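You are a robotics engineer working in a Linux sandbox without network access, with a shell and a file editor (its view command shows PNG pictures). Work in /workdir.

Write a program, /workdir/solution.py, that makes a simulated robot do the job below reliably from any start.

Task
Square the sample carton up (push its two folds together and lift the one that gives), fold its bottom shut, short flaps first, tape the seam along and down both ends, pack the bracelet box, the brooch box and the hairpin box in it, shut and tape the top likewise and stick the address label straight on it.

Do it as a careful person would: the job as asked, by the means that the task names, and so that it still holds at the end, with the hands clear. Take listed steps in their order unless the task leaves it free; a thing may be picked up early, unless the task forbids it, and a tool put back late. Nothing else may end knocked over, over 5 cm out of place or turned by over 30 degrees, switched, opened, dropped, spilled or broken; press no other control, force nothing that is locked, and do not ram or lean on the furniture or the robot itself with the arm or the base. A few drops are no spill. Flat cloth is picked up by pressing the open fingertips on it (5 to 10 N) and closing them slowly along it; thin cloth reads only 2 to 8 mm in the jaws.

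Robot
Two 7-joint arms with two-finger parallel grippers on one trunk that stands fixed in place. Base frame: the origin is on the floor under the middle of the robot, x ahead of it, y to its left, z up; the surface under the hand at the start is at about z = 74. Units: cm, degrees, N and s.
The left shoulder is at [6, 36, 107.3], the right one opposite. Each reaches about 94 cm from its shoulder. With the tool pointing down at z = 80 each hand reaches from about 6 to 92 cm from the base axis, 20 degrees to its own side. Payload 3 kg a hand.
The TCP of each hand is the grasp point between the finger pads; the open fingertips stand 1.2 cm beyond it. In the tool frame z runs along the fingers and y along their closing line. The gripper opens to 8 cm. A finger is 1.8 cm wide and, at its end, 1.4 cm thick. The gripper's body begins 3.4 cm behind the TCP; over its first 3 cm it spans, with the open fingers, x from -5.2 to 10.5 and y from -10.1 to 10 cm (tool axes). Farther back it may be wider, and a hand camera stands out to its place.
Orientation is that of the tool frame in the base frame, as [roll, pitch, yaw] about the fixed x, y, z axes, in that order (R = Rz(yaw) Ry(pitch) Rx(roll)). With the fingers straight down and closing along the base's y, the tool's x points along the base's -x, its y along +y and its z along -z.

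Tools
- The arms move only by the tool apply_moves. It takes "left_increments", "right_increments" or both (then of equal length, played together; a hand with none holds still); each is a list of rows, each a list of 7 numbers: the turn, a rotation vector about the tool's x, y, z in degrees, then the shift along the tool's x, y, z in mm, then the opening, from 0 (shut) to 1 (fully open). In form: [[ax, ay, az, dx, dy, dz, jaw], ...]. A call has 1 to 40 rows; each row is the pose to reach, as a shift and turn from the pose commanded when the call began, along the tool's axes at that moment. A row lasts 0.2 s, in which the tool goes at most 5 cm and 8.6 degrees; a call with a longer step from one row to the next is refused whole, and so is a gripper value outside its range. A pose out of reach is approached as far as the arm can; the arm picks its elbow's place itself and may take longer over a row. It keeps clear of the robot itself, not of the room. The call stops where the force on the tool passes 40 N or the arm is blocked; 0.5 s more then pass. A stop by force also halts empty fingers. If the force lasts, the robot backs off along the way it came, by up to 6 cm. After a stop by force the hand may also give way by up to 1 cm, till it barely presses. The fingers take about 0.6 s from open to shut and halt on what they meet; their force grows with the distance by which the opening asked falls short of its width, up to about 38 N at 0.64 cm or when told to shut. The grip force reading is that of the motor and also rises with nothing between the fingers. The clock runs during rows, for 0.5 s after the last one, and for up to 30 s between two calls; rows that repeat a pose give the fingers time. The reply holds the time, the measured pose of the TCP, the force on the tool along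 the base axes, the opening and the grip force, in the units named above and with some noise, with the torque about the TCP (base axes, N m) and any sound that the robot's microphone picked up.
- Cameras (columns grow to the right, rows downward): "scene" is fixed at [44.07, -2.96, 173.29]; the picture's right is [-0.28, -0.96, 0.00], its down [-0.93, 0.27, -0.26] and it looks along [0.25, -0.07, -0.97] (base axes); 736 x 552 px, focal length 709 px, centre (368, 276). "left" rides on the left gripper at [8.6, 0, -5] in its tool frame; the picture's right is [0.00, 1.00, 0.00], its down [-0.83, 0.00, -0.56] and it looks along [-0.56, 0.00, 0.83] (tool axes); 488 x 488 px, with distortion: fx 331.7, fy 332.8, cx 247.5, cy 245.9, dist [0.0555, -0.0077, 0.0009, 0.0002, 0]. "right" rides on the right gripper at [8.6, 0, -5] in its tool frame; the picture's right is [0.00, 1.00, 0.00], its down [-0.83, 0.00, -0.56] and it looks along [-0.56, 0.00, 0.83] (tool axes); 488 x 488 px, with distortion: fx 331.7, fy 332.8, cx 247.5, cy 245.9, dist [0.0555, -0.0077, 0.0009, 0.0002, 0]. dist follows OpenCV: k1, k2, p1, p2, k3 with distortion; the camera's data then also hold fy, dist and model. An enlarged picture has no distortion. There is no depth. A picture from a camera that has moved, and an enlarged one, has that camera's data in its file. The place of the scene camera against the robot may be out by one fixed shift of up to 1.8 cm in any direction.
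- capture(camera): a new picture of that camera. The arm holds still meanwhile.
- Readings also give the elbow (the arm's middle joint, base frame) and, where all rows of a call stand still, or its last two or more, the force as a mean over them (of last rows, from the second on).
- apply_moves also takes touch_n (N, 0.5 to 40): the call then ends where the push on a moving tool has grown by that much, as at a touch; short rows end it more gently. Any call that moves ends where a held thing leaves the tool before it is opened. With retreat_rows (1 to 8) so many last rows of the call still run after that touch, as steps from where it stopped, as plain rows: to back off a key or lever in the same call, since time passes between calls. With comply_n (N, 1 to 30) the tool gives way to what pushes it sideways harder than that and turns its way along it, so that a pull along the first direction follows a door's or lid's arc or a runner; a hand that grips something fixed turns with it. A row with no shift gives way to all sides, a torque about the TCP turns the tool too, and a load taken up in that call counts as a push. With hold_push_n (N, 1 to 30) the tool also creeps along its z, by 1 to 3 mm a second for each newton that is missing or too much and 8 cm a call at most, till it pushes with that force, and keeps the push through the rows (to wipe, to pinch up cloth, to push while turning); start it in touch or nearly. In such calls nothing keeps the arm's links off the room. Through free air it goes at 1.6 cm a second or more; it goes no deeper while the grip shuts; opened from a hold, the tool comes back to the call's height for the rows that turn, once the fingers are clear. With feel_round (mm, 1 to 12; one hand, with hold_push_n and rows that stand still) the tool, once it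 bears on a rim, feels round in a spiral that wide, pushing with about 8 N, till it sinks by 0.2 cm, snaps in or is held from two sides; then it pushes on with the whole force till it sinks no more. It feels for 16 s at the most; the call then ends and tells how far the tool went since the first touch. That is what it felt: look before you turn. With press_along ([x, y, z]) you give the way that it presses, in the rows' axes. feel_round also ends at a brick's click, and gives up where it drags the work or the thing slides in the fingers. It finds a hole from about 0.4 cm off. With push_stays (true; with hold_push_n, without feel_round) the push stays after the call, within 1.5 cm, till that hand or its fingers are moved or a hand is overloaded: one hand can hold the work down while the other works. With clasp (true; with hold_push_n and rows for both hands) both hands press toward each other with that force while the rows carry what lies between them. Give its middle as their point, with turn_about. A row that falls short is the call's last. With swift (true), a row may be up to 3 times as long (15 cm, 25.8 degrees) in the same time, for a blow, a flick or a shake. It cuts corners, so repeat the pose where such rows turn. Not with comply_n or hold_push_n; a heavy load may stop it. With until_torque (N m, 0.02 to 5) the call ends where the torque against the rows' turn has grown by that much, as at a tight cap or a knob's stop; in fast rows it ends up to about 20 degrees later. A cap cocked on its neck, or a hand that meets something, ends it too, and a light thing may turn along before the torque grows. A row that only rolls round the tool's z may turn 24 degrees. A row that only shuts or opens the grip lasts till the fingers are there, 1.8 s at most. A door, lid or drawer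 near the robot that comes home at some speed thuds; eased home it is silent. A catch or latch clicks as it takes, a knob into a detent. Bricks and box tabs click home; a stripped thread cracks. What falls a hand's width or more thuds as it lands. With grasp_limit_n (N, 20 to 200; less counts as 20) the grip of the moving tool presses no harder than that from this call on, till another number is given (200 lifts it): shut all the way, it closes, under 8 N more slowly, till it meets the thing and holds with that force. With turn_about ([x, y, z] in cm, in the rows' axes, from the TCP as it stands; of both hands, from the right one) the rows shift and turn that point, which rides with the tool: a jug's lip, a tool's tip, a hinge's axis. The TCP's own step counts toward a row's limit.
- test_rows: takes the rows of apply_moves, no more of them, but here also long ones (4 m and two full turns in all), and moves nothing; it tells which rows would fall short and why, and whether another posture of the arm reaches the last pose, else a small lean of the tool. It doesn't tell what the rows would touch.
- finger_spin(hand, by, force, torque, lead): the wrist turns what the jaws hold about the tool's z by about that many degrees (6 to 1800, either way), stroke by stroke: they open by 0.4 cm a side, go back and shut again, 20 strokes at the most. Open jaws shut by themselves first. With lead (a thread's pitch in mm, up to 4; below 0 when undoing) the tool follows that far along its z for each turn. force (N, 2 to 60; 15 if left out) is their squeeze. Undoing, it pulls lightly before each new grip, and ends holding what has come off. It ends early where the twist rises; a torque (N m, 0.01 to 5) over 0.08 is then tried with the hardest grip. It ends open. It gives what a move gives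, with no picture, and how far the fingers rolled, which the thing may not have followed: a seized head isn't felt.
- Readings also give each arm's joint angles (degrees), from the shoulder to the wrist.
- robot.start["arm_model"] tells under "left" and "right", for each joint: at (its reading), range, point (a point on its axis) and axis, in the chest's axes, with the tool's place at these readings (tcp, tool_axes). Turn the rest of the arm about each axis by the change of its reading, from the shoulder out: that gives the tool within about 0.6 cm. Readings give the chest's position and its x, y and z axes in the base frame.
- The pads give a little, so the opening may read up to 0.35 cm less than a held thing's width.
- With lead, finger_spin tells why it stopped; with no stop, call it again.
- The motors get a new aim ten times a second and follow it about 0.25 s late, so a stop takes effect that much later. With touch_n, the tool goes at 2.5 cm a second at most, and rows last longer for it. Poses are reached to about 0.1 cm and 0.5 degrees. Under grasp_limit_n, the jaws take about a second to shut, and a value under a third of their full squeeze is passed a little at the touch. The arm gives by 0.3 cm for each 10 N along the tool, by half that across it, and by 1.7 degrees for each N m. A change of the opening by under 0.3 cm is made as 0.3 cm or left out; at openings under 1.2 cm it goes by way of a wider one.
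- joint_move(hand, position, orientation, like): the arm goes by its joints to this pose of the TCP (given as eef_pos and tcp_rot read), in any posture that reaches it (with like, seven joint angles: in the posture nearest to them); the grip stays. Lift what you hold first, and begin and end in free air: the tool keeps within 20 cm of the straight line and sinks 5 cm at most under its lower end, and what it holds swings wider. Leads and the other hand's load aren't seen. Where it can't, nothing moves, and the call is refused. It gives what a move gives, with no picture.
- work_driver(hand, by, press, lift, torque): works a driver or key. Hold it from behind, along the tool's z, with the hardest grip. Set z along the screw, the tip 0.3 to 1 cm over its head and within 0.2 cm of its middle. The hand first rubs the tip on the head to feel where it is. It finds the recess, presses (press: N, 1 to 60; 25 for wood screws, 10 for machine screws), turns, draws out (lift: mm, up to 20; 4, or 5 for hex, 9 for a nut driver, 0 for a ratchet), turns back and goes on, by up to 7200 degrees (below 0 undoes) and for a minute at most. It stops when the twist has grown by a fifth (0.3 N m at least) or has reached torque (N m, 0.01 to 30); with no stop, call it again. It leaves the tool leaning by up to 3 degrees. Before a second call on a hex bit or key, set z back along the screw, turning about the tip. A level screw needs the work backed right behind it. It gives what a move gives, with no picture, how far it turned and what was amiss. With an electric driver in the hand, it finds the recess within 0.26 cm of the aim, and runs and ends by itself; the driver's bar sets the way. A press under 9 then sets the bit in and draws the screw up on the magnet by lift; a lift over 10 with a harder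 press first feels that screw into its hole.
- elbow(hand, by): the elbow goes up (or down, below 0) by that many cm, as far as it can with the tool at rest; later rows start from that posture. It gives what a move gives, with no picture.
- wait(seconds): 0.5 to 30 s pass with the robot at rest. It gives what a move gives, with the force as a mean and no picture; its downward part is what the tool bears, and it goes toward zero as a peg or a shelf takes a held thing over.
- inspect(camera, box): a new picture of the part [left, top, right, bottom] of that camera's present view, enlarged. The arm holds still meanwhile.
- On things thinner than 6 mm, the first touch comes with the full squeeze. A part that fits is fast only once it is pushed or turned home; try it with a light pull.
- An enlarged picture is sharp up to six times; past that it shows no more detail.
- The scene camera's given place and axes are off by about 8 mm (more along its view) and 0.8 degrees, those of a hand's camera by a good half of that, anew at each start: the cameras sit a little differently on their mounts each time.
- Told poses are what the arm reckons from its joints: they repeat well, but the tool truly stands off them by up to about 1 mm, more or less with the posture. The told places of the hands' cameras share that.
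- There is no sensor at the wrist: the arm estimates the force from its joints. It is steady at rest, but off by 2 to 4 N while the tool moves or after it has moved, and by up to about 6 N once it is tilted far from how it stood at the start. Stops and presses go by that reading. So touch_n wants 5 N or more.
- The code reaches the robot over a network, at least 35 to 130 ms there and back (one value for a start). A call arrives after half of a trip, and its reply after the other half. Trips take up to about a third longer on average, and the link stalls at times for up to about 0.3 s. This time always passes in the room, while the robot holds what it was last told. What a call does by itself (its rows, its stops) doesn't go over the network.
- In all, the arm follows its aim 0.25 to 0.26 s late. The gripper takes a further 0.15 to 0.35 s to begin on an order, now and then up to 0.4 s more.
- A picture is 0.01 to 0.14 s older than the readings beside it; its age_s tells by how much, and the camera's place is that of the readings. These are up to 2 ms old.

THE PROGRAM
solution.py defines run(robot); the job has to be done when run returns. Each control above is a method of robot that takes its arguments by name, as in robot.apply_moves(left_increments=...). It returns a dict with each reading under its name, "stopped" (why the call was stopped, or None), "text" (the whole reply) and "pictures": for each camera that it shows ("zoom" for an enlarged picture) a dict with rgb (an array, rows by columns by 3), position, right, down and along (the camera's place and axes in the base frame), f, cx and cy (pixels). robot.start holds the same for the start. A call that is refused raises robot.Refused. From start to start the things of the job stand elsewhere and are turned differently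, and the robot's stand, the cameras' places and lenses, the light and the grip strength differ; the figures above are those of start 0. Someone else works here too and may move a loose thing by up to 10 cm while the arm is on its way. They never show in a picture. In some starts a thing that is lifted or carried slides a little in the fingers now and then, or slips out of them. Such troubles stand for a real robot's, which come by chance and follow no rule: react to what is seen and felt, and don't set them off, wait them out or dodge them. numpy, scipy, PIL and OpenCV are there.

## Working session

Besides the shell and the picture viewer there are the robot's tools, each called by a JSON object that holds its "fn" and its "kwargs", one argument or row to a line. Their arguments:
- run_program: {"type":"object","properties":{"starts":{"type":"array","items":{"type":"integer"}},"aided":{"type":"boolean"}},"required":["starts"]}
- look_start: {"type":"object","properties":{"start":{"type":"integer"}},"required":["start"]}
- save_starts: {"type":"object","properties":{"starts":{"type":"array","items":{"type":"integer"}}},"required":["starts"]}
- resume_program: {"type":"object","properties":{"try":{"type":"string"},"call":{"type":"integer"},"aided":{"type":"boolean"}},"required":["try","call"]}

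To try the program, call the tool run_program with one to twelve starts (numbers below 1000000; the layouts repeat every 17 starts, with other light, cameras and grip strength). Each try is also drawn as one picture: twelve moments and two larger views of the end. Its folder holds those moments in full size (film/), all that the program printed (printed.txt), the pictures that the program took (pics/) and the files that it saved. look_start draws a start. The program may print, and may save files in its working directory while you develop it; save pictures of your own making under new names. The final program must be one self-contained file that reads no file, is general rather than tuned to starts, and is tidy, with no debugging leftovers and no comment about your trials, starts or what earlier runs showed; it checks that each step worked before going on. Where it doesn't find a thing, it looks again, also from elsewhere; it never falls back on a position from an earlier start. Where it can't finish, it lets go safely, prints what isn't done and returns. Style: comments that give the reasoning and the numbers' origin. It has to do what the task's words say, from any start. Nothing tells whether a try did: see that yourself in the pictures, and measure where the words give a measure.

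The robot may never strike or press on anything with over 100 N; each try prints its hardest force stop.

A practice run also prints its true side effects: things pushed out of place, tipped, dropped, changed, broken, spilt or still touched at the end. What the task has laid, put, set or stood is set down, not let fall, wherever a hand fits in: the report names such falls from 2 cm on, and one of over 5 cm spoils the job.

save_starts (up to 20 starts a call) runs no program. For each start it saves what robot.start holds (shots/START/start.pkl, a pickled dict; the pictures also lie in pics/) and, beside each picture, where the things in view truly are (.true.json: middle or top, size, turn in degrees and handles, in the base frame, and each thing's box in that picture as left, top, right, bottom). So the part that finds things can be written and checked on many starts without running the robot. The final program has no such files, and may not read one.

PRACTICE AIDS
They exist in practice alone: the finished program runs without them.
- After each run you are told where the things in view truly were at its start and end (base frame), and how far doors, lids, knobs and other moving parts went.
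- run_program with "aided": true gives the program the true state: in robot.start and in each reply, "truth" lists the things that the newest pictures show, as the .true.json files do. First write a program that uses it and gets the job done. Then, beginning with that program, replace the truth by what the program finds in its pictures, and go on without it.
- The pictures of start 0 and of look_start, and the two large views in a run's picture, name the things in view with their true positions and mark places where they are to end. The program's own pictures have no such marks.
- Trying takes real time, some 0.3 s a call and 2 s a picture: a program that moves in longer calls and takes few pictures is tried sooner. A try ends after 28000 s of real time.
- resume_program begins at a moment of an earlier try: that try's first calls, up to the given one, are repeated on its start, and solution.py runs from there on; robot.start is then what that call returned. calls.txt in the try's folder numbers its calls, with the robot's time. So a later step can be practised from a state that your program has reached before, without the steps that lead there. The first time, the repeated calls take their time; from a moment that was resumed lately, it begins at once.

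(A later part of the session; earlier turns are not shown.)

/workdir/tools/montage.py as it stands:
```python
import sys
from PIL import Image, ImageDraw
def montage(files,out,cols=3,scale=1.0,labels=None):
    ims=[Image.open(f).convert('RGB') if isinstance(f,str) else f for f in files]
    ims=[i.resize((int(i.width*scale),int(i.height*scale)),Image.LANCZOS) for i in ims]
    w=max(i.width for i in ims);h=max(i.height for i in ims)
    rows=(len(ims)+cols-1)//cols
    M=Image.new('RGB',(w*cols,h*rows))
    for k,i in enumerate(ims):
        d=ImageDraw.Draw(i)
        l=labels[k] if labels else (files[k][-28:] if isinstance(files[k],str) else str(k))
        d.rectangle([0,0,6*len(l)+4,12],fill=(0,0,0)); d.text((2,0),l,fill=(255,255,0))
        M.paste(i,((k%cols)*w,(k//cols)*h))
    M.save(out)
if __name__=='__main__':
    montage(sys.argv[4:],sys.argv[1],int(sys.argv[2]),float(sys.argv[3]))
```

{"fn": "run_program", "kwargs": {
  "starts": [0],
  "aided": true
}}

```text
start 0: the program ran to its end; ended at 3 s after 4 calls; force stops 0; side effects: none; picture: runs/002_start0/film.png
truly, at the start (base frame, cm): sample carton middle [64.8, -18.4, 74.2], turned -82.0 degrees; bracelet box middle [69.3, 1.3, 75.6], turned -71.0 degrees; sample carton inside top [60.6, -19.0, 81.8], turned -82.0 degrees; brooch box middle [57.4, 5.8, 75.8], turned -169.0 degrees; hairpin box middle [51.8, 20.2, 75.5], turned 26.0 degrees; address label middle [73.2, 19.3, 81.5], turned -100.0 degrees; label feeder middle [75.7, 18.8, 77.7], turned -100.0 degrees; sample carton back bottom flap middle [58.3, -34.4, 75.1], turned to 0.0 degrees (shut 90.0, open 0.0); sample carton front bottom flap middle [56.2, -19.6, 74.2], turned to 0.0 degrees (shut 90.0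, open 0.0); sample carton back wall middle [66.8, -33.2, 75.1], turned to 178.0 degrees (shut 90.0, open 0.0); sample carton left bottom flap middle [56.1, -16.1, 74.8], turned to 0.0 degrees (shut 90.0, open 0.0); sample carton left wall middle [64.3, -14.9, 74.8], turned to 2.0 degrees (shut 90.0, open 0.0); sample carton back top flap middle [75.4, -32.1, 75.1], turned to 0.0 degrees (shut 90.0, open 0.0); sample carton front top flap middle [73.3, -17.2, 74.2], turned to 0.0 degrees (shut 90.0, open 0.0); sample carton left top flap middle [72.4, -13.8, 74.8], turned to 0.0 degrees (shut 90.0, open 0.0); blue tape gun middle [66.7, -51.7, 76.9], turned -23.0 degrees
truly, at the end (base frame, cm): sample carton middle [64.8, -18.4, 74.2], turned -82.0 degrees; bracelet box middle [69.3, 1.3, 75.6], turned -71.0 degrees; sample carton inside top [60.6, -19.0, 81.8], turned -82.0 degrees; brooch box middle [57.4, 5.8, 75.8], turned -169.0 degrees; hairpin box middle [51.8, 20.2, 75.5], turned 26.0 degrees; address label middle [73.2, 19.3, 81.5], turned -100.0 degrees; sample carton back bottom flap middle [58.3, -34.4, 75.1], turned to 0.0 degrees (shut 90.0, open 0.0); label feeder middle [75.7, 18.8, 77.7], turned -100.0 degrees; sample carton back wall middle [66.8, -33.2, 75.1], turned to 178.0 degrees (shut 90.0, open 0.0); sample carton front bottom flap middle [56.2, -19.6, 74.2], turned to 0.0 degrees (shut 90.0, open 0.0); blue tape gun middle [66.7, -51.7, 76.9], turned -23.0 degrees; sample carton left bottom flap middle [56.1, -16.1, 74.8], turned to 0.0 degrees (shut 90.0, open 0.0); sample carton back top flap middle [75.4, -32.1, 75.1], turned to 0.0 degrees (shut 90.0, open 0.0); sample carton left wall middle [64.3, -14.9, 74.8], turned to 2.0 degrees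 (shut 90.0, open 0.0)
truly, parts that move: sample carton back bottom flap turns from 90 (shut) to 0 (open) degrees: 0 at the start, 0 to 0 on the way, 0 at the end; sample carton front bottom flap turns from 90 (shut) to 0 (open) degrees: 0 at the start, 0 to 0 on the way, 0 at the end; sample carton back wall turns from 90 (shut) to 0 (open) degrees: 178 at the start, 178 to 178 on the way, 178 at the end; sample carton left bottom flap turns from 90 (shut) to 0 (open) degrees: 0 at the start, 0 to 0 on the way, 0 at the end; sample carton left wall turns from 90 (shut) to 0 (open) degrees: 2 at the start, 2 to 2 on the way, 2 at the end; sample carton back top flap turns from 90 (shut) to 0 (open) degrees: 0 at the start, 0 to 0 on the way, 0 at the end; sample carton front top flap turns from 90 (shut) to 0 (open) degrees: 0 at the start, 0 to 0 on the way, 0 at the end; sample carton left top flap turns from 90 (shut) to 0 (open) degrees: 0 at the start, 0 to 0 on the way, 0 at the end
-71.0, 'tilt': 0, 'foot_top_z': [74.0, 77.2]}, {'name': 'sample carton inside', 'top': [60.6, -19.0, 81.8], 'size': [20.8, 13.8], 'yaw': -82.0}, {'name': 'brooch box', 'centre': [57.4, 5.8, 75.8], 'size': [5.2, 7.5, 3.6], 'yaw': -169.0, 'tilt': 0, 'foot_top_z': [74.0, 77.6]}, {'name': 'hairpin box', 'centre': [51.8, 20.2, 75.5], 'size': [4.4, 9.5, 3.0], 'yaw': 26.0, 'tilt': 0, 'foot_top_z': [74.0, 77.0]}, {'name': 'address label', 'centre': [73.2, 19.3, 81.5], 'size': [7.6, 11.4, 0.0], 'yaw': -100.0, 'tilt': 0, 'foot_top_z': [81.4, 81.6]}, {'name': 'sample carton back bottom flap', 'centre': [58.3, -34.4, 75.1], 'handles': [[55.8, -38.4, 75.1]], 'moves': 'turns', 'axis': [0.14, -0.99, 0.0], 'pivot': [62.1, -33.9, 75.1], 'now': 0.0, 'shut_open': [90.0, 0.0]}, {'name': 'label feeder',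 'centre': [75.7, 18.8, 77.7], 'size': [12.0, 11.8, 7.5], 'yaw': -100.0, 'tilt': 0, 'foot_top_z': [74.0, 81.5]}, {'name': 'sample carton back wall', 'centre': [66.8, -33.2, 75.1], 'moves': 'turns', 'axis': [-0.99, -0.14, 0.0], 'pivot': [68.4, -44.1, 74.9], 'now': 178.0, 'shut_open': [90.0, 0.0]}, {'name': 'sample carton front bottom flap', 'centre': [56.2, -19.6, 74.2], 'handles': [[52.8, -16.5, 74.2]], 'moves': 'turns', 'axis': [-0.14, 0.99, 0.0], 'pivot': [60.0, -19.1, 74.2], 'now': 0.0, 'shut_open': [90.0, 0.0]}, {'name': 'blue tape gun', 'centre': [66.7, -51.7, 76.9], 'size': [30.7, 12.5, 5.8], 'yaw': -23.0, 'tilt': 0, 'foot_top_z': [74.0, 79.8], 'handles': [[57.4, -49.6, 76.9]]}, {'name': 'sample carton left bottom flap', 'centre': [56.1, -16.1, 74.8], 'handles': [[53.5, -18.9, 74.9]], 'moves': 'turns', 'axis': [0.14, -0.99, 0.03], 'pivot': [59.9, -15.5, 74.8], 'now': 0.0, 'shut_open': [90.0, 0.0]}, {'name': 'sample carton back top flap', 'centre': [75.4, -32.1, 75.1], 'handles': [[78.3, -31.6, 75.1]], 'moves': 'turns', 'axis': [-0.14, 0.99, 0.0], 'pivot': [71.6, -32.6, 75.1], 'now': 0.0, 'shut_open': [90.0, 0.0]}, {'name': 'sample carton left wall', 'centre': [64.3, -14.9, 74.8], 'moves': 'turns', 'axis': [-0.99, -0.14, 0.0], 'pivot': [65.3, -22.4, 74.9], 'now': 2.0, 'shut_open': [90.0, 0.0]}], 'pictures': {}}
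taken
dict_keys(['stopped', 'text', 'taken', 'truth', 'pictures'])
2.04 times; it has an f, cx and cy of its own
{'position': array([ 44.07,  -2.96, 173.29]), 'right': array([-0.2808, -0.9598,  0.    ]), 'down': array([-0.9265,  0.2711, -0.2608]), 'along': array([ 0.2503, -0.0732, -0.9654]), 'f': 1449.5, 'cx': 404.8, 'cy': 564.3, 'age_s': 0.12, 'rgb': (552, 736, 3)}
```

```bash
cd /workdir; ls -R runs; cut -c1-700 runs/002_start0/printed.txt; cat runs/002_start0/calls.txt | cut -c1-300
```

```text
runs:
002_start0

runs/002_start0:
calls.txt
film
film.png
pics
printed.txt
solution.py

runs/002_start0/film:
00_0s.png
01_0s.png
02_0s.png
03_3s.png
04_3s.png
05_3s.png
06_3s.png
07_3s.png
08_3s.png
09_3s.png
10_3s.png
11_3s.png

runs/002_start0/pics:
000_left.json
000_left.png
000_right.json
000_right.png
000_scene.json
000_scene.png
003_scene.json
003_scene.png
004_zoom.json
004_zoom.png
/workdir/runs/002_start0 ['.link', 'solution.py', 'printed.txt', 'pics'] True 3.13.15 (main, Aug  5 2026, 12:25:43) [GCC 15.3.0]
['Refused', 'start']
[{'name': 'sample carton', 'centre': [64.8, -18.4, 74.2], 'size': [22.0, 9.6, 0.4], 'yaw': -82.0, 'tilt': 0, 'foot_top_z': [74.0, 74.3]}, {'name': 'bracelet box', 'centre': [69.3, 1.3, 75.6], 'size': [5.0, 10.5, 3.2], 'yaw': -71.0, 'tilt': 0, 'foot_top_z': [74.0, 77.2]}, {'name': 'sample carton inside', 'top': [60.6, -19.0, 81.8], 'size': [20.8, 13.8], 'yaw': -82.0}, {'name': 'brooch box', 'centre': [57.4, 5.8, 75.8], 'size': [5.2, 7.5, 3.6], 'yaw': -169.0, 'tilt': 0, 'foot_top_z': [74.0, 77.6]}, {'name': 'hairpin box', 'centre': [51.8, 20.2, 75.5], 'size': [4.4, 9.5, 3.0], 'yaw': 26.0, 'tilt': 0, 'foot_top_z': [74.0, 77.0]}, {'name': 'address label', 'centre': [73.2, 19.3, 81.5], 'size': [7
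clock: 2.4
left_eef_pos: [57.33, 27.8, 104.29]
left_tcp_rot: [180.0, 0.0, -180.0]
left_ft_force: [0.4, -1.4, -0.3]
left_moment: [0.1, -0.01, 0.03]
left_gripper_width: 8.0
left_grip_force: 0.0
left_joint angles: [6.8, -3.1, 2.3, 126.5, 0.2, 56.5, 9.0]
left_elbow: [12.53, 34.91, 139.3]
right_eef_pos: [45.61, -38.93, 105.74]
right_tcp_rot: [179.9, 0.0, 180.0]
right_ft_force: [-0.5, 1.1, -0.5]
right_moment: [0.09, 0.0, -0.06]
right_gripper_width: 8.0
right_grip_force: 0.1
right_joint angles: [-0.7, -25.6, -3.4, 146.9, -1.6, 58.7, -2.9]
right_elbow: [-0.21, -36.4, 139.4]
left joints allow a turn about the tool's z of: [210.0, -110.0]
right joints allow a turn about the tool's z of: [170.0, -250.0]
chest position: [0.02, 0.0, 107.3]
chest axes: [[1.0, 0.0, -0.0003], [0.0, 1.0, 0.0], [0.0003, 0.0, 1.0]]
dict_keys(['stopped', 'text', 'clock', 'left_eef_pos', 'left_tcp_rot', 'left_ft_force', 'left_moment', 'left_gripper_width', 'left_grip_force', 'left_joint angles', 'left_elbow', 'right_eef_pos', 'right_tcp_rot', 'right_ft_force', 'right_moment', 'right_gripper_width', 'right_grip_force', 'right_joint angles', 'right_elbow', "left joints allow a turn about the tool's z of", "right joints allow a turn about the tool's z of", 'chest position', 'chest axes', 'truth', 'pictures']) dict_keys([])
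[{'name': 'sample carton', 'centre': [64.8, -18.4, 74.2], 'size': [22.0, 9.6, 0.4], 'yaw': -82.0, 'tilt': 0, 'foot_top_z': [74.0, 74.3]}, {'name': 'bracelet box', 'centre': [69.3, 1.3, 75.6], 'size': [5.0, 10.5, 3.2], 'yaw': -71.0, 'tilt': 0, 'foot_top_z': [74.0, 77.2]}, {'name': 'sample carton inside', 'top': [60.6, -19.0, 81.8], 'size': [20.8, 13.8], 'yaw': -82.0}, {'name': 'brooch box', 'centre': [57.4, 5.8, 75.8], 'size': [5.2, 7.5, 3.6], 'yaw': -169.0, 'tilt': 0, 'foot_top_z': [74.0, 77.6]}, {'name': 'hairpin box', 'centre': [51.8, 20.2, 75.5], 'size': [4.4, 9.5, 3.0], 'yaw': 26.0, 'tilt': 0, 'foot_top_z': [74.0, 77.0]}, {'name': 'address label', 'centre': [73.2, 19.3, 81.5], 'size': [7
{'stopped': None, 'text': 'left hand would fall short: row 1, 2 (row 1: the arm is stretched; short by 23.2 cm and 0.0 degrees; another posture of the arm reaches the last pose)', 'left hand would fall short': 'row 1, 2 (row 1: the arm is stretched; short by 23.2 cm and 0.0 degrees; another posture of the arm reaches the last pose)', 'truth': [{'name': 'sample carton', 'centre': [64.8, -18.4, 74.2], 'size': [22.0, 9.6, 0.4], 'yaw': -82.0, 'tilt': 0, 'foot_top_z': [74.0, 74.3]}, {'name': 'bracelet box', 'centre': [69.3, 1.3, 75.6], 'size': [5.0, 10.5, 3.2], 'yaw': -71.0, 'tilt': 0, 'foot_top_z': [74.0, 77.2]}, {'name': 'sample carton inside', 'top': [60.6, -19.0, 81.8], 'size': [20.8, 13.8], 
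taken
dict_keys(['stopped', 'text', 'taken', 'truth', 'pictures'])
2.04 times; it has an f, cx and cy of its own
{'position': array([ 44.07,  -2.96, 173.29]), 'right': array([-0.2808, -0.9598,  0.    ]), 'down': array([-0.9265,  0.2711, -0.2608]), 'along': array([ 0.2503, -0.0732, -0.9654]), 'f': 1449.5, 'cx': 404.8, 'cy': 564.3, 'age_s': 0.12, 'rgb': (552, 736, 3)}
1 2.4 s apply_moves
2 2.5 s test_rows
3 2.6 s capture
4 2.7 s inspect
```

View /workdir/runs/002_start0/film.png

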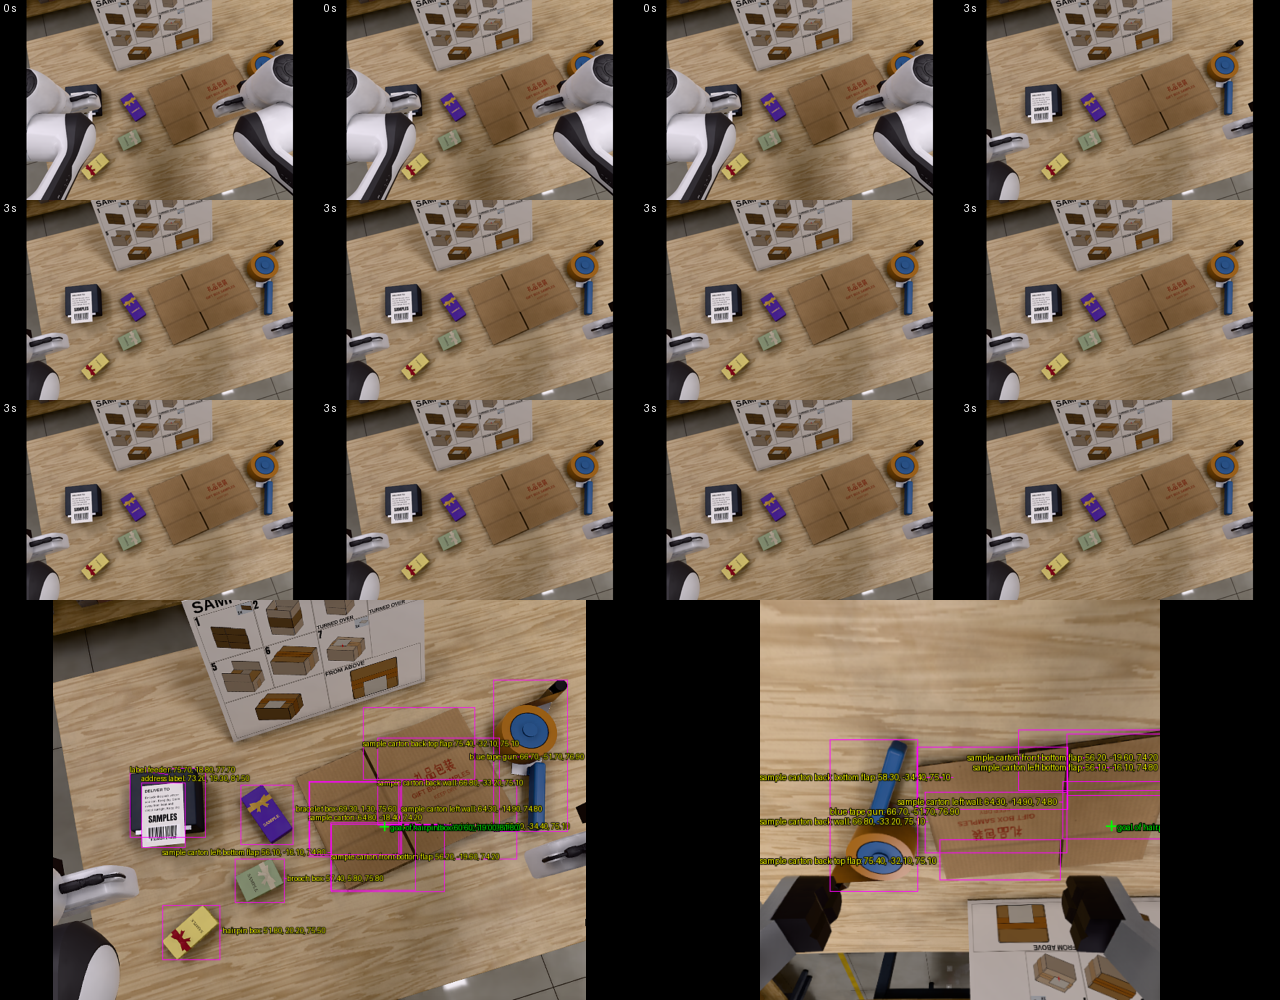

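```bash
cd /workdir; cat > base.py <<'E'
import math, time
import numpy as np
import cv2
from scipy.spatial.transform import Rotation as Rot
np.set_printoptions(precision=2, suppress=True, linewidth=150)
def V(*a): return np.array(a, float)
def unit(v):
    v = np.asarray(v, float); return v / np.linalg.norm(v)
X, Y, Z = np.eye(3)
def rot(axis, deg): return Rot.from_rotvec(unit(axis) * math.radians(deg)).as_matrix()
def frame(z, y):
    z = unit(z); y = unit(np.asarray(y, float) - z * np.dot(y, z))
    return np.column_stack([np.cross(y, z), y, z])
def frame_zx(z, x):
    z = unit(z); x = unit(np.asarray(x, float) - z * np.dot(x, z))
    return np.column_stack([x, np.cross(z, x), z])
DOWN = frame(-Z, Y)
def down(yaw): return rot(Z, yaw) @ DOWN
def rotvec(R): return np.degrees(Rot.from_matrix(R).as_rotvec())
def ang(Ra, Rb): return float(np.linalg.norm(rotvec(Ra.T @ Rb)))
def heading(deg): return V(math.cos(math.radians(deg)), math.sin(math.radians(deg)), 0)
HANDS = ('left', 'right')
CAM_AT = V(8.6, 0, -5); CAM_ALONG = unit([-0.56, 0, 0.83])
class Bot:
    def __init__(s, robot):
        s.r = robot; s.last = robot.start; s.cmd = {}; s.jaw = {}; s.truth = {}; s.n = 0; s.verbose = True
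        s.take(robot.start)
        for h in HANDS:
            s.cmd[h] = s.pose(h); s.jaw[h] = min(1, s.last[h + '_gripper_width'] / 8)
    def take(s, rep):
        if 'left_eef_pos' in rep: s.last = rep
        tr = rep.get('truth')
        if tr:
            for t in tr: s.truth[t['name'].replace('sample carton ', '')] = t
            s.seen = [t['name'].replace('sample carton ', '') for t in tr]
        return rep
    def call(s, name, **kw):
        s.n += 1
        return s.take(getattr(s.r, name)(**kw))
    def pose(s, h):
        return V(*s.last[h + '_eef_pos']), Rot.from_euler('xyz', s.last[h + '_tcp_rot'], degrees=True).as_matrix()
    def force(s, h): return V(*s.last[h + '_ft_force'])
    def width(s, h): return s.last[h + '_gripper_width']
    def joints(s, h): return V(*s.last[h + '_joint angles'])
    def status(s, h):
        p, R = s.pose(h)
        return f"{h[0].upper()} p{p} err{p - s.cmd[h][0]} a{ang(R, s.cmd[h][1]):.1f} F{s.force(h)} w{s.width(h)} g{s.last[h + '_grip_force']}"
    def move(s, left=None, right=None, step=3.0, turn=7.0, hold=0, **opts):
        """Waypoints (p, R, jaw), None = keep; both lists are played together."""
        ways = {h: (w if isinstance(w, list) else [w]) for h, w in (('left', left), ('right', right)) if w is not None}
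        n = max(len(w) for w in ways.values())
        at = {h: (*s.cmd[h], s.jaw[h]) for h in ways}
        rows = {h: [] for h in ways}
        for i in range(n):
            to = {}
            for h, w in ways.items():
                g = tuple(w[min(i, len(w) - 1)]) + (None,) * 3
                to[h] = tuple(a if b is None else b for a, b in zip(at[h], g))
            k = max(1, *[math.ceil(max(np.linalg.norm(to[h][0] - at[h][0]) / step, ang(at[h][1], to[h][1]) / turn) - 1e-6) for h in ways])
            for h in ways:
                rv = Rot.from_matrix(at[h][1].T @ to[h][1]).as_rotvec()
                for j in range(1, k + 1):
                    t = j / k
                    rows[h].append((at[h][0] + t * (to[h][0] - at[h][0]), at[h][1] @ Rot.from_rotvec(rv * t).as_matrix(), at[h][2] + t * (to[h][2] - at[h][2])))
            at = to
        for h in ways: rows[h] += [rows[h][-1]] * hold
        total = len(next(iter(rows.values())))
        for a in range(0, total, 40):
            kw = {}
            for h in ways:
                p0, R0 = s.cmd[h]
                kw[h + '_increments'] = [[*map(float, rotvec(R0.T @ R)), *map(float, 10 * R0.T @ (p - p0)), float(min(1, max(0, j)))] for p, R, j in rows[h][a:a + 40]]
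            rep = s.call('apply_moves', **kw, **opts)
            for h in ways:
                p, R, j = rows[h][a:a + 40][-1]
                s.cmd[h] = (p, R); s.jaw[h] = j
            if s.verbose:
                print(f"#{s.n} t{rep['clock']}", *[s.status(h) for h in ways], rep['stopped'] or '', *[l for l in rep['text'].split('\n') if not l.startswith(('left_', 'right_', 'clock', 'chest', 'left joints', 'right joints'))])
            if rep['stopped'] or 'hold_push_n' in opts or 'comply_n' in opts:
                for h in ways: s.cmd[h] = s.pose(h)
                if rep['stopped']: break
            for h in ways:
                if np.linalg.norm(s.pose(h)[0] - s.cmd[h][0]) > 1.5 or ang(s.pose(h)[1], s.cmd[h][1]) > 6:
                    print('   SHORT', h, s.joints(h)); s.cmd[h] = s.pose(h)
        return rep
    def go(s, h, p=None, R=None, jaw=None, **kw):
        return s.move(**{h: (None if p is None else np.asarray(p, float), R, jaw)}, **kw)
    def by(s, h, d, **kw): return s.go(h, s.cmd[h][0] + np.asarray(d, float), **kw)
    def grip(s, h, jaw, **kw):
        s.jaw[h] = jaw
        return s.go(h, jaw=jaw, **kw)
    def jmove(s, h, p, R, like=None):
        kw = {} if like is None else {'like': [float(x) for x in like]}
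        rep = s.call('joint_move', hand=h, position=[float(x) for x in p], orientation=[float(x) for x in Rot.from_matrix(R).as_euler('xyz', degrees=True)], **kw)
        s.cmd[h] = (np.asarray(p, float), R)
        if s.verbose: print(f"#{s.n} t{rep['clock']} J", s.status(h), s.joints(h), rep['stopped'] or '')
        if rep['stopped']: s.cmd[h] = s.pose(h)
        return rep
    def cap(s, cam='scene'):
        return s.call('capture', camera=cam)['pictures'][cam]
    def zoom(s, cam, box):
        return s.call('inspect', camera=cam, box=[int(x) for x in box])['pictures']['zoom']
    def zoom_at(s, cam, pic, p, half):
        u, v = project(pic, p); H, W = pic['rgb'].shape[:2]
        hh = half * H / W
        u = min(max(u, half), W - half); v = min(max(v, hh), H - hh)
        return s.zoom(cam, [u - half, v - hh, u + half, v + hh])
def view_pose(target, d, dist, y):
    """Tool pose whose camera looks along d at target from dist; y = picture's right."""
    C = frame(d, y); Ct = frame(CAM_ALONG, Y)
    R = C @ Ct.T
    return np.asarray(target, float) - unit(d) * dist - R @ CAM_AT, R
def project(pic, P):
    d = np.asarray(P, float) - V(*pic['position'])
    z = d @ V(*pic['along']); x = d @ V(*pic['right']) / z; y = d @ V(*pic['down']) / z
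    if pic.get('dist') is not None:
        k1, k2, p1, p2, k3 = pic['dist']; r2 = x * x + y * y; k = 1 + r2 * (k1 + r2 * (k2 + r2 * k3))
        x, y = x * k + 2 * p1 * x * y + p2 * (r2 + 2 * x * x), y * k + p1 * (r2 + 2 * y * y) + 2 * p2 * x * y
    return np.stack([pic['cx'] + pic['f'] * x, pic['cy'] + pic.get('fy', pic['f']) * y], -1)
def ray(pic, uv):
    uv = np.asarray(uv, float)
    x = (uv[..., 0] - pic['cx']) / pic['f']; y = (uv[..., 1] - pic['cy']) / pic.get('fy', pic['f'])
    if pic.get('dist') is not None:
        k1, k2, p1, p2, k3 = pic['dist']; x0, y0 = x, y
        for _ in range(6):
            r2 = x * x + y * y; k = 1 + r2 * (k1 + r2 * (k2 + r2 * k3))
            x, y = (x0 - 2 * p1 * x * y - p2 * (r2 + 2 * x * x)) / k, (y0 - p1 * (r2 + 2 * y * y) - 2 * p2 * x * y) / k
    return x[..., None] * V(*pic['right']) + y[..., None] * V(*pic['down']) + V(*pic['along'])
def on_plane(pic, uv, z, n=Z):
    r = ray(pic, uv); c = V(*pic['position'])
    return c + r * ((z - c @ n) / (r @ n))[..., None]
E
cat > solution.py <<'E'
import sys; sys.path.insert(0,'/workdir')
from base import *
def run(robot):
    b = Bot(robot)
    b.move(left=(V(50,35,106),DOWN), right=(V(45,-45,106),DOWN))
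    sc = b.cap()
    for box in ([90,60,290,210],[230,10,430,160],[160,120,360,270],[290,70,490,220]):
        b.zoom('scene', box)
    g = V(*b.truth['blue tape gun']['centre']); print(b.truth['blue tape gun'])
    b.zoom_at('scene', sc, g, 130)
    f = V(*b.truth['label feeder']['centre']); b.zoom_at('scene', sc, f, 80)
    # gun from above
    h = heading(b.truth['blue tape gun']['yaw'])
    b.go('right', *view_pose(g, -Z, 42, Y)); b.cap('right')
    b.go('right', *view_pose(g+11*h+V(0,0,0), -Z, 28, Y)); b.cap('right'); b.zoom('right',[144,144,344,344])
    b.go('right', *view_pose(g+11*h, unit([0,-0.7,-0.7]), 32, Y)); b.cap('right'); b.zoom('right',[144,144,344,344])
    b.go('right', *view_pose(g+11*h, unit([0,0.7,-0.7]), 32, Y)); b.cap('right'); b.zoom('right',[144,144,344,344])
    b.go('left', *view_pose(f+V(-5,0,3), unit([0.8,0,-0.6]), 32, Y)); b.cap('left'); b.zoom('left',[144,144,344,344])
    b.go('left', *view_pose(f+V(-5,0,3), unit([0.5,-0.7,-0.5]), 32, Y)); b.cap('left'); b.zoom('left',[144,144,344,344])
E
```

```text
(no output)
```

{"fn": "run_program", "kwargs": {
  "starts": [4],
  "aided": true
}}

```text
start 4: the program ran to its end; ended at 13 s after 25 calls; force stops 0; side effects: none; picture: runs/003_start4/film.png
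truly, at the start (base frame, cm): sample carton middle [66.5, -14.0, 74.2], turned -93.0 degrees; bracelet box middle [68.0, 6.8, 75.6], turned 150.0 degrees; sample carton inside top [62.3, -13.8, 81.8], turned -93.0 degrees; brooch box middle [51.8, 11.8, 75.8], turned -61.0 degrees; hairpin box middle [51.0, 26.4, 75.5], turned 151.0 degrees; address label middle [78.5, 17.6, 81.5], turned -98.0 degrees; sample carton back bottom flap middle [57.1, -28.5, 75.1], turned to 0.0 degrees (shut 90.0, open 0.0); sample carton front bottom flap middle [57.9, -13.5, 74.2], turned to 0.0 degrees (shut 90.0, open 0.0); sample carton left bottom flap middle [58.5, -10.1, 74.8], turned to 0.0 degrees (shut 90.0, open 0.0); sample carton back wall middle [65.7, -29.0, 75.1], turned to 178.0 degrees (shut 90.0, open 0.0); sample carton left wall middle [66.7, -10.5, 74.8], turned to 2.0 degrees (shut 90.0, open 0.0); sample carton back top flap middle [74.3, -29.5, 75.1], turned to 0.0 degrees (shut 90.0, open 0.0); label feeder middle [81.0, 17.2, 77.7], turned -98.0 degrees; sample carton front top flap middle [75.2, -14.5, 74.2], turned to 0.0 degrees (shut 90.0, open 0.0); sample carton left top flap middle [75.0, -11.0, 74.8], turned to 0.0 degrees (shut 90.0, open 0.0); blue tape gun middle [68.7, -51.2, 76.9], turned 13.0 degrees
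truly, at the end (base frame, cm): sample carton middle [66.5, -14.0, 74.2], turned -93.0 degrees; bracelet box middle [68.0, 6.8, 75.6], turned 150.0 degrees; sample carton inside top [62.3, -13.8, 81.8], turned -93.0 degrees; brooch box middle [51.8, 11.8, 75.8], turned -61.0 degrees; hairpin box middle [51.0, 26.4, 75.5], turned 151.0 degrees; address label middle [78.5, 17.6, 81.5], turned -98.0 degrees; label feeder middle [81.0, 17.2, 77.7], turned -98.0 degrees; blue tape gun middle [68.7, -51.2, 76.9], turned 13.0 degrees; sample carton right top flap middle [73.7, -33.0, 74.4], turned to -0.0 degrees (shut 90.0, open 0.0); sample carton right wall middle [65.5, -32.5, 74.4], turned to 2.0 degrees (shut 90.0, open 0.0); sample carton back top flap middle [74.3, -29.5, 75.1], turned to 0.0 degrees (shut 90.0, open 0.0); sample carton back wall middle [65.7, -29.0, 75.1], turned to 178.0 degrees (shut 90.0, open 0.0); sample carton right bottom flap middle [57.3, -32.0, 74.4], turned to -0.0 degrees (shut 90.0, open 0.0); sample carton back bottom flap middle [57.1, -28.5, 75.1], turned to 0.0 degrees (shut 90.0, open 0.0)
truly, parts that move: sample carton back bottom flap turns from 90 (shut) to 0 (open) degrees: 0 at the start, 0 to 0 on the way, 0 at the end; sample carton front bottom flap turns from 90 (shut) to 0 (open) degrees: 0 at the start, 0 to 0 on the way, 0 at the end; sample carton left bottom flap turns from 90 (shut) to 0 (open) degrees: 0 at the start, 0 to 0 on the way, 0 at the end; sample carton back wall turns from 90 (shut) to 0 (open) degrees: 178 at the start, 178 to 178 on the way, 178 at the end; sample carton left wall turns from 90 (shut) to 0 (open) degrees: 2 at the start, 2 to 2 on the way, 2 at the end; sample carton back top flap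 turns from 90 (shut) to 0 (open) degrees: 0 at the start, 0 to 0 on the way, 0 at the end; sample carton front top flap turns from 90 (shut) to 0 (open) degrees: 0 at the start, 0 to 0 on the way, 0 at the end; sample carton left top flap turns from 90 (shut) to 0 (open) degrees: 0 at the start, 0 to 0 on the way, 0 at the end
#1 t2.4 L p[ 49.95  35.09 105.98] err[-0.05  0.09 -0.02] a0.2 F[-0.8  0.4 -0.2] w8.01 g0.0 R p[ 44.98 -44.96 106.01] err[-0.02  0.04  0.01] a0.1 F[ 0.2  0.7 -1.3] w8.01 g0.0 
{'name': 'blue tape gun', 'centre': [68.7, -51.2, 76.9], 'size': [30.7, 12.5, 5.8], 'yaw': 13.0, 'tilt': 0, 'foot_top_z': [74.0, 79.8], 'handles': [[60.0, -55.0, 76.9]]}
#9 t5.5 R p[ 69.65 -50.39 109.47] err[-3.38  0.81 -0.48] a4.2 F[ 0.7  0.6 -0.6] w8.01 g0.1  right hand out of reach, approached as far as the arm can: row 9 (row 9: the arm is stretched; short by 0.6 cm and 1.0 degrees)
   SHORT right [ -7.1  54.4 -10.9  29.5   1.3 125.6 -15.4]
#11 t6.3 R p[ 69.77 -50.39 109.15] err[-13.98  -1.66  13.2 ] a4.1 F[ 1.  -0.2 -1.7] w8.01 g0.0  right hand out of reach, approached as far as the arm can: row 1 (row 1: the arm is stretched; short by 2.5 cm and 1.0 degrees)
   SHORT right [ -7.3  55.5 -10.8  27.8   1.4 126.2 -15.3]
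#14 t7.4 R p[ 70.49 -49.15 108.07] err[-13.26 -16.72  14.87] a42.1 F[1.1 0.  0.4] w8.01 g0.2  right hand out of reach, approached as far as the arm can: row 1 (row 1: the arm is stretched; short by 1.0 cm and 2.0 degrees)
   SHORT right [ -5.5  58.2 -11.6  24.8   0.3 126.4 -13.3]
#17 t8.2 R p[ 70.49 -49.31 107.83] err[-13.26  15.71  14.63] a47.6 F[ 1.1  0.6 -1.3] w8.01 g0.1  right hand out of reach, approached as far as the arm can: row 1 (row 1: the arm is stretched; short by 2.6 cm and 5.0 degrees)
   SHORT right [ -6.   58.8 -11.4  24.    0.5 126.7 -13.5]
#20 t10.5 L p[60.12 17.17 97.99] err[-0.04 -0.03 -0.  ] a0.5 F[0.3 0.3 1.6] w8.01 g0.1 
#23 t12.6 L p[67.44 33.44 95.36] err[-0.04  0.03  0.02] a0.3 F[-0.2  0.1  1.6] w8.01 g0.1
```

```bash
cd /workdir; ls runs/003_start4/pics/*.png; python3 tools/montage.py view/m1.jpg 2 1 runs/003_start4/pics/00[3-8]_zoom.png;  python3 tools/montage.py view/m2.jpg 3 1 runs/003_start4/pics/01[23]*.png runs/003_start4/pics/02*.png
```

```text
runs/003_start4/pics/000_left.png
runs/003_start4/pics/000_right.png
runs/003_start4/pics/000_scene.png
runs/003_start4/pics/002_scene.png
runs/003_start4/pics/003_zoom.png
runs/003_start4/pics/004_zoom.png
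runs/003_start4/pics/005_zoom.png
runs/003_start4/pics/006_zoom.png
runs/003_start4/pics/007_zoom.png
runs/003_start4/pics/008_zoom.png
runs/003_start4/pics/010_right.png
runs/003_start4/pics/012_right.png
runs/003_start4/pics/013_zoom.png
runs/003_start4/pics/015_right.png
runs/003_start4/pics/016_zoom.png
runs/003_start4/pics/019_right.png
runs/003_start4/pics/020_zoom.png
runs/003_start4/pics/022_left.png
runs/003_start4/pics/023_zoom.png
runs/003_start4/pics/026_left.png
runs/003_start4/pics/027_zoom.png
```

View /workdir/view/m1.jpg

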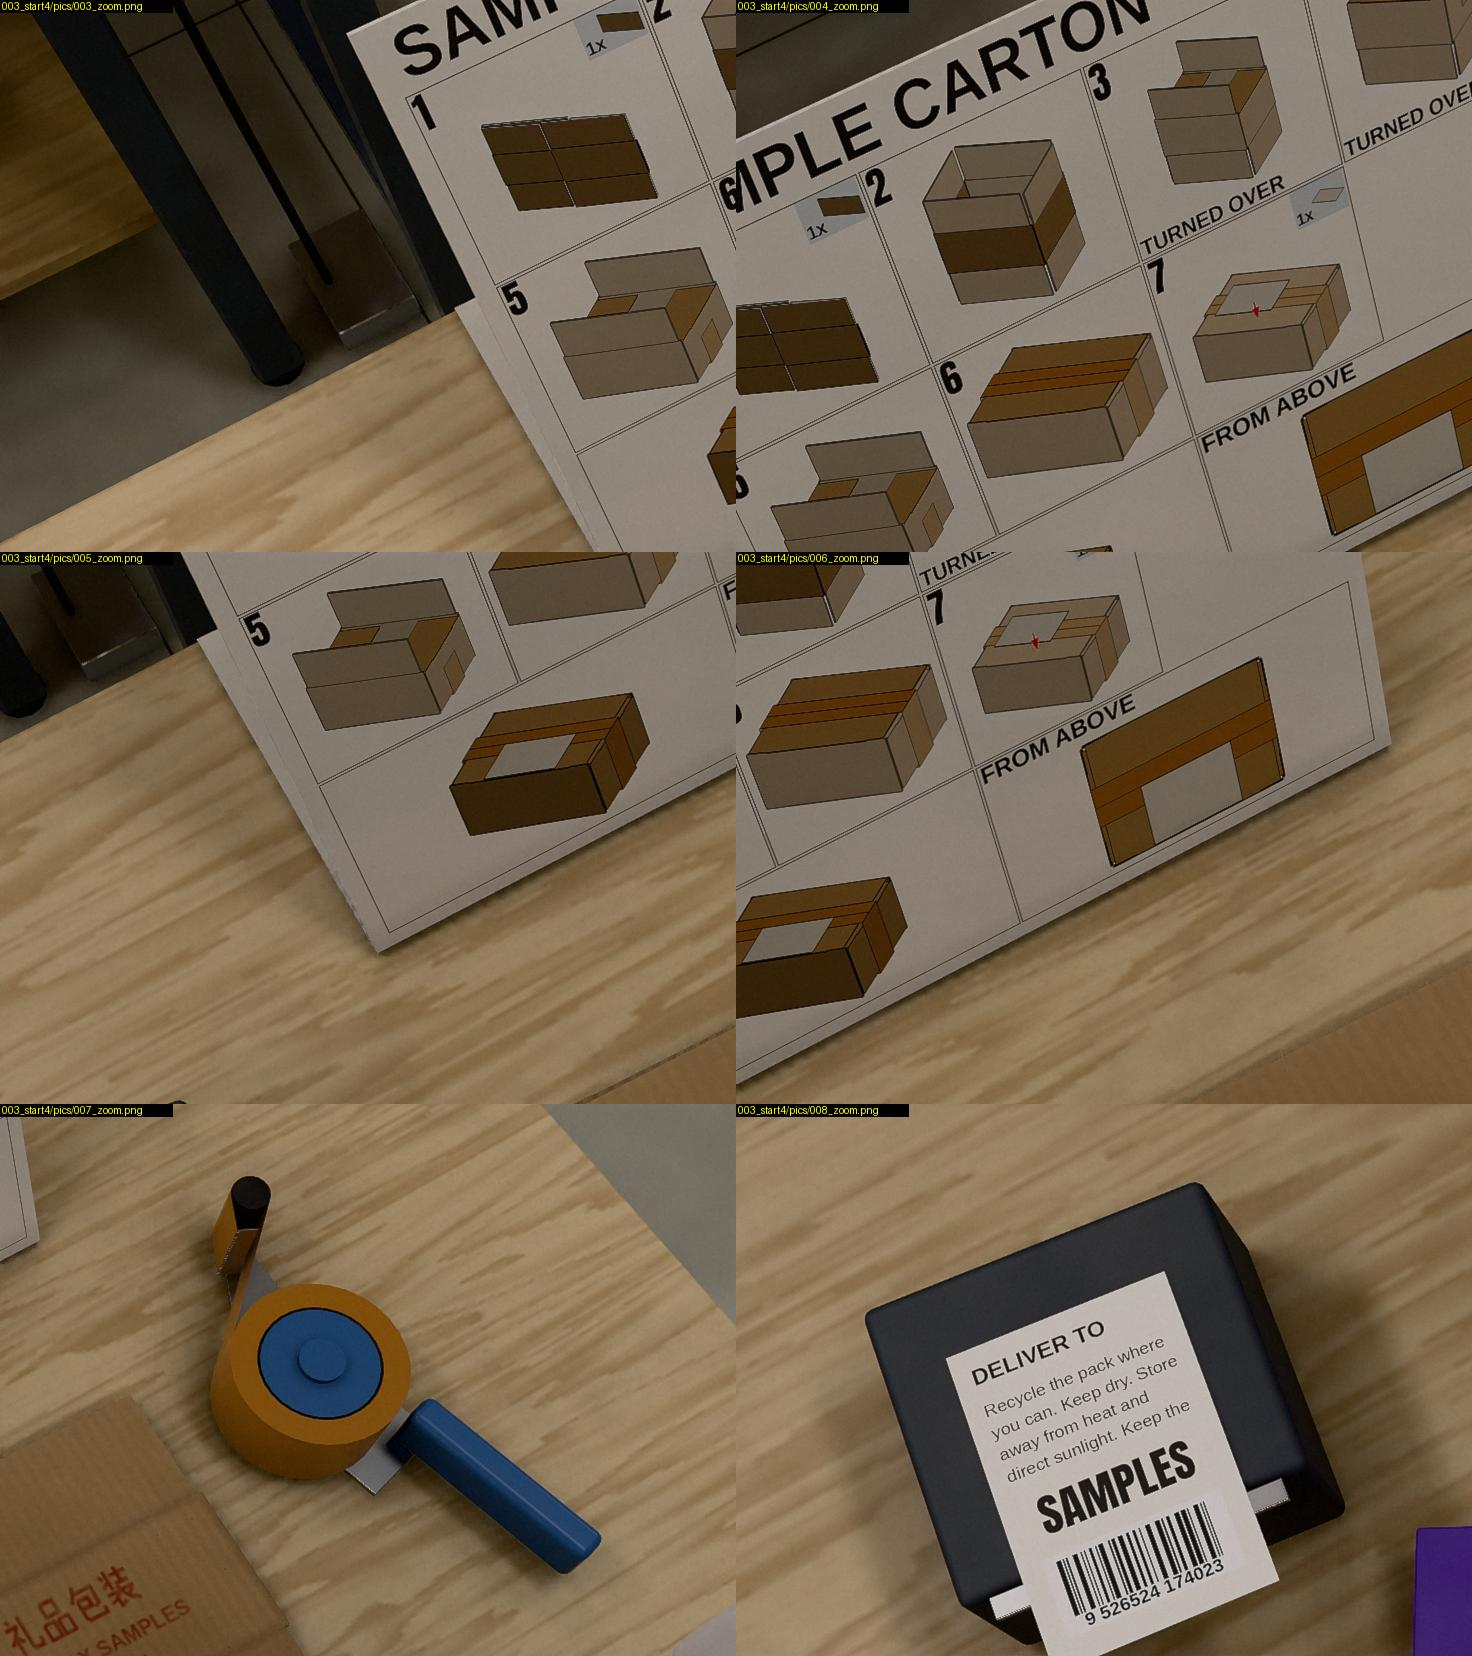

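View /workdir/view/m2.jpg

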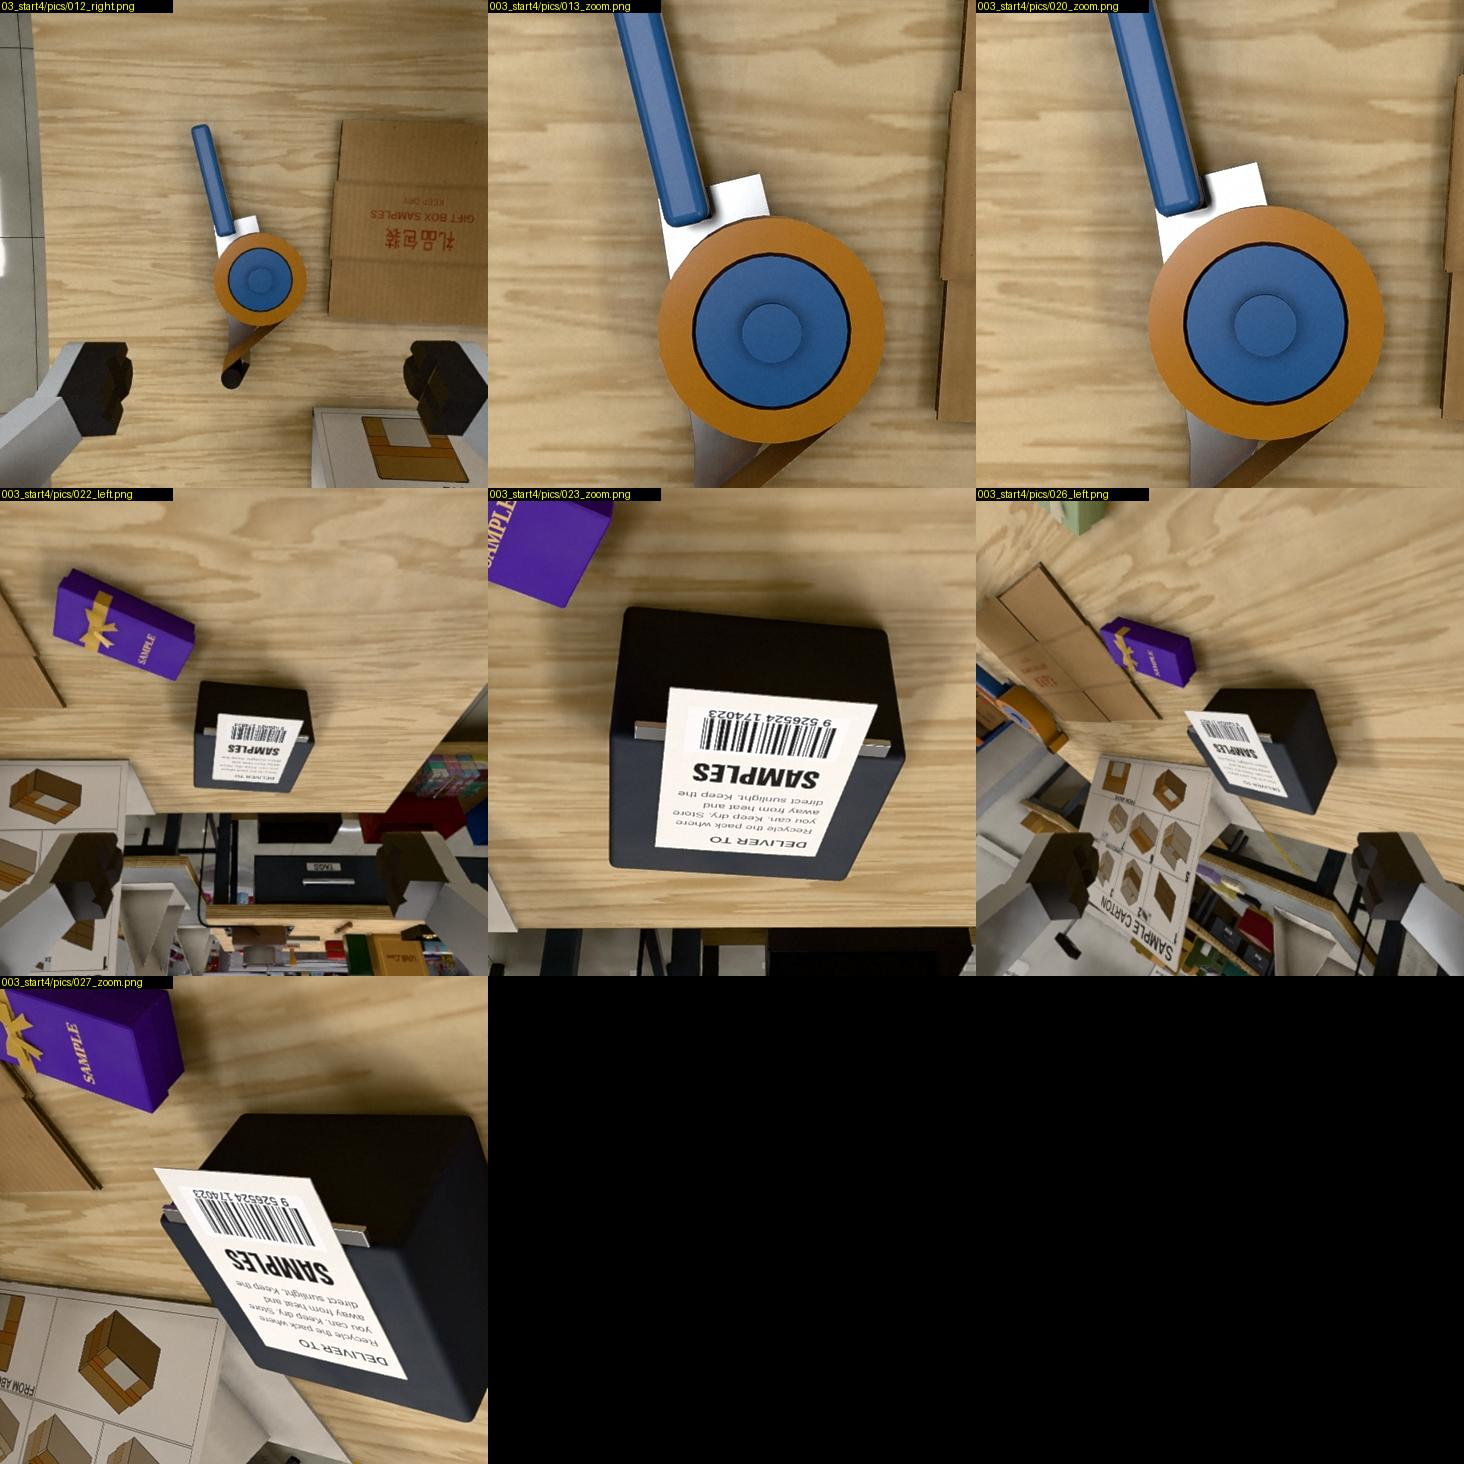

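```bash
cd /workdir; cat > solution.py <<'E'
import sys; sys.path.insert(0,'/workdir')
from base import *
def run(robot):
    b = Bot(robot)
    b.move(left=(V(50,35,106),DOWN), right=(V(45,-45,106),DOWN))
    sc = b.cap()
    t = b.truth['blue tape gun']; g = V(*t['centre']); h = heading(t['yaw']); hd = V(*t['handles'][0])
    b.zoom_at('scene', sc, g+12*h, 62)
    b.go('right', hd+V(0,0,15), down(t['yaw'])); b.cap('right')
    b.go('right', g+V(3,0,15), down(t['yaw'])); pic=b.cap('right'); b.zoom_at('right',pic,g+12*h,70)
    b.go('right', g+V(12,0,9), down(t['yaw'])); pic=b.cap('right'); b.zoom_at('right',pic,g+12*h,120)
    b.go('right', hd+V(0,0,15), down(t['yaw']))
    b.go('right', hd+V(0,0,-0.5), down(t['yaw']))
    b.grip('right', 0); b.cap('right'); print(b.truth['blue tape gun'])
    b.by('right', [0,0,22]); b.cap('right'); print(b.truth['blue tape gun'])
    b.go('right', V(50,-25,95), down(70)); sc=b.cap(); t = b.truth['blue tape gun']; print(t)
    g = V(*t['centre']); h = heading(t['yaw']); tip=g+12*h
    b.zoom_at('scene', sc, tip, 62)
    for d in ([0.5,-0.3,-0.8],[0.2,-0.9,-0.3],[0.7,-0.7,-0.1]):
        d=unit(d)
        b.go('left', *view_pose(tip, d, 26, np.cross(Z,d))); pic=b.cap('left'); b.zoom_at('left',pic,tip,90)
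E
```

```text
(no output)
```

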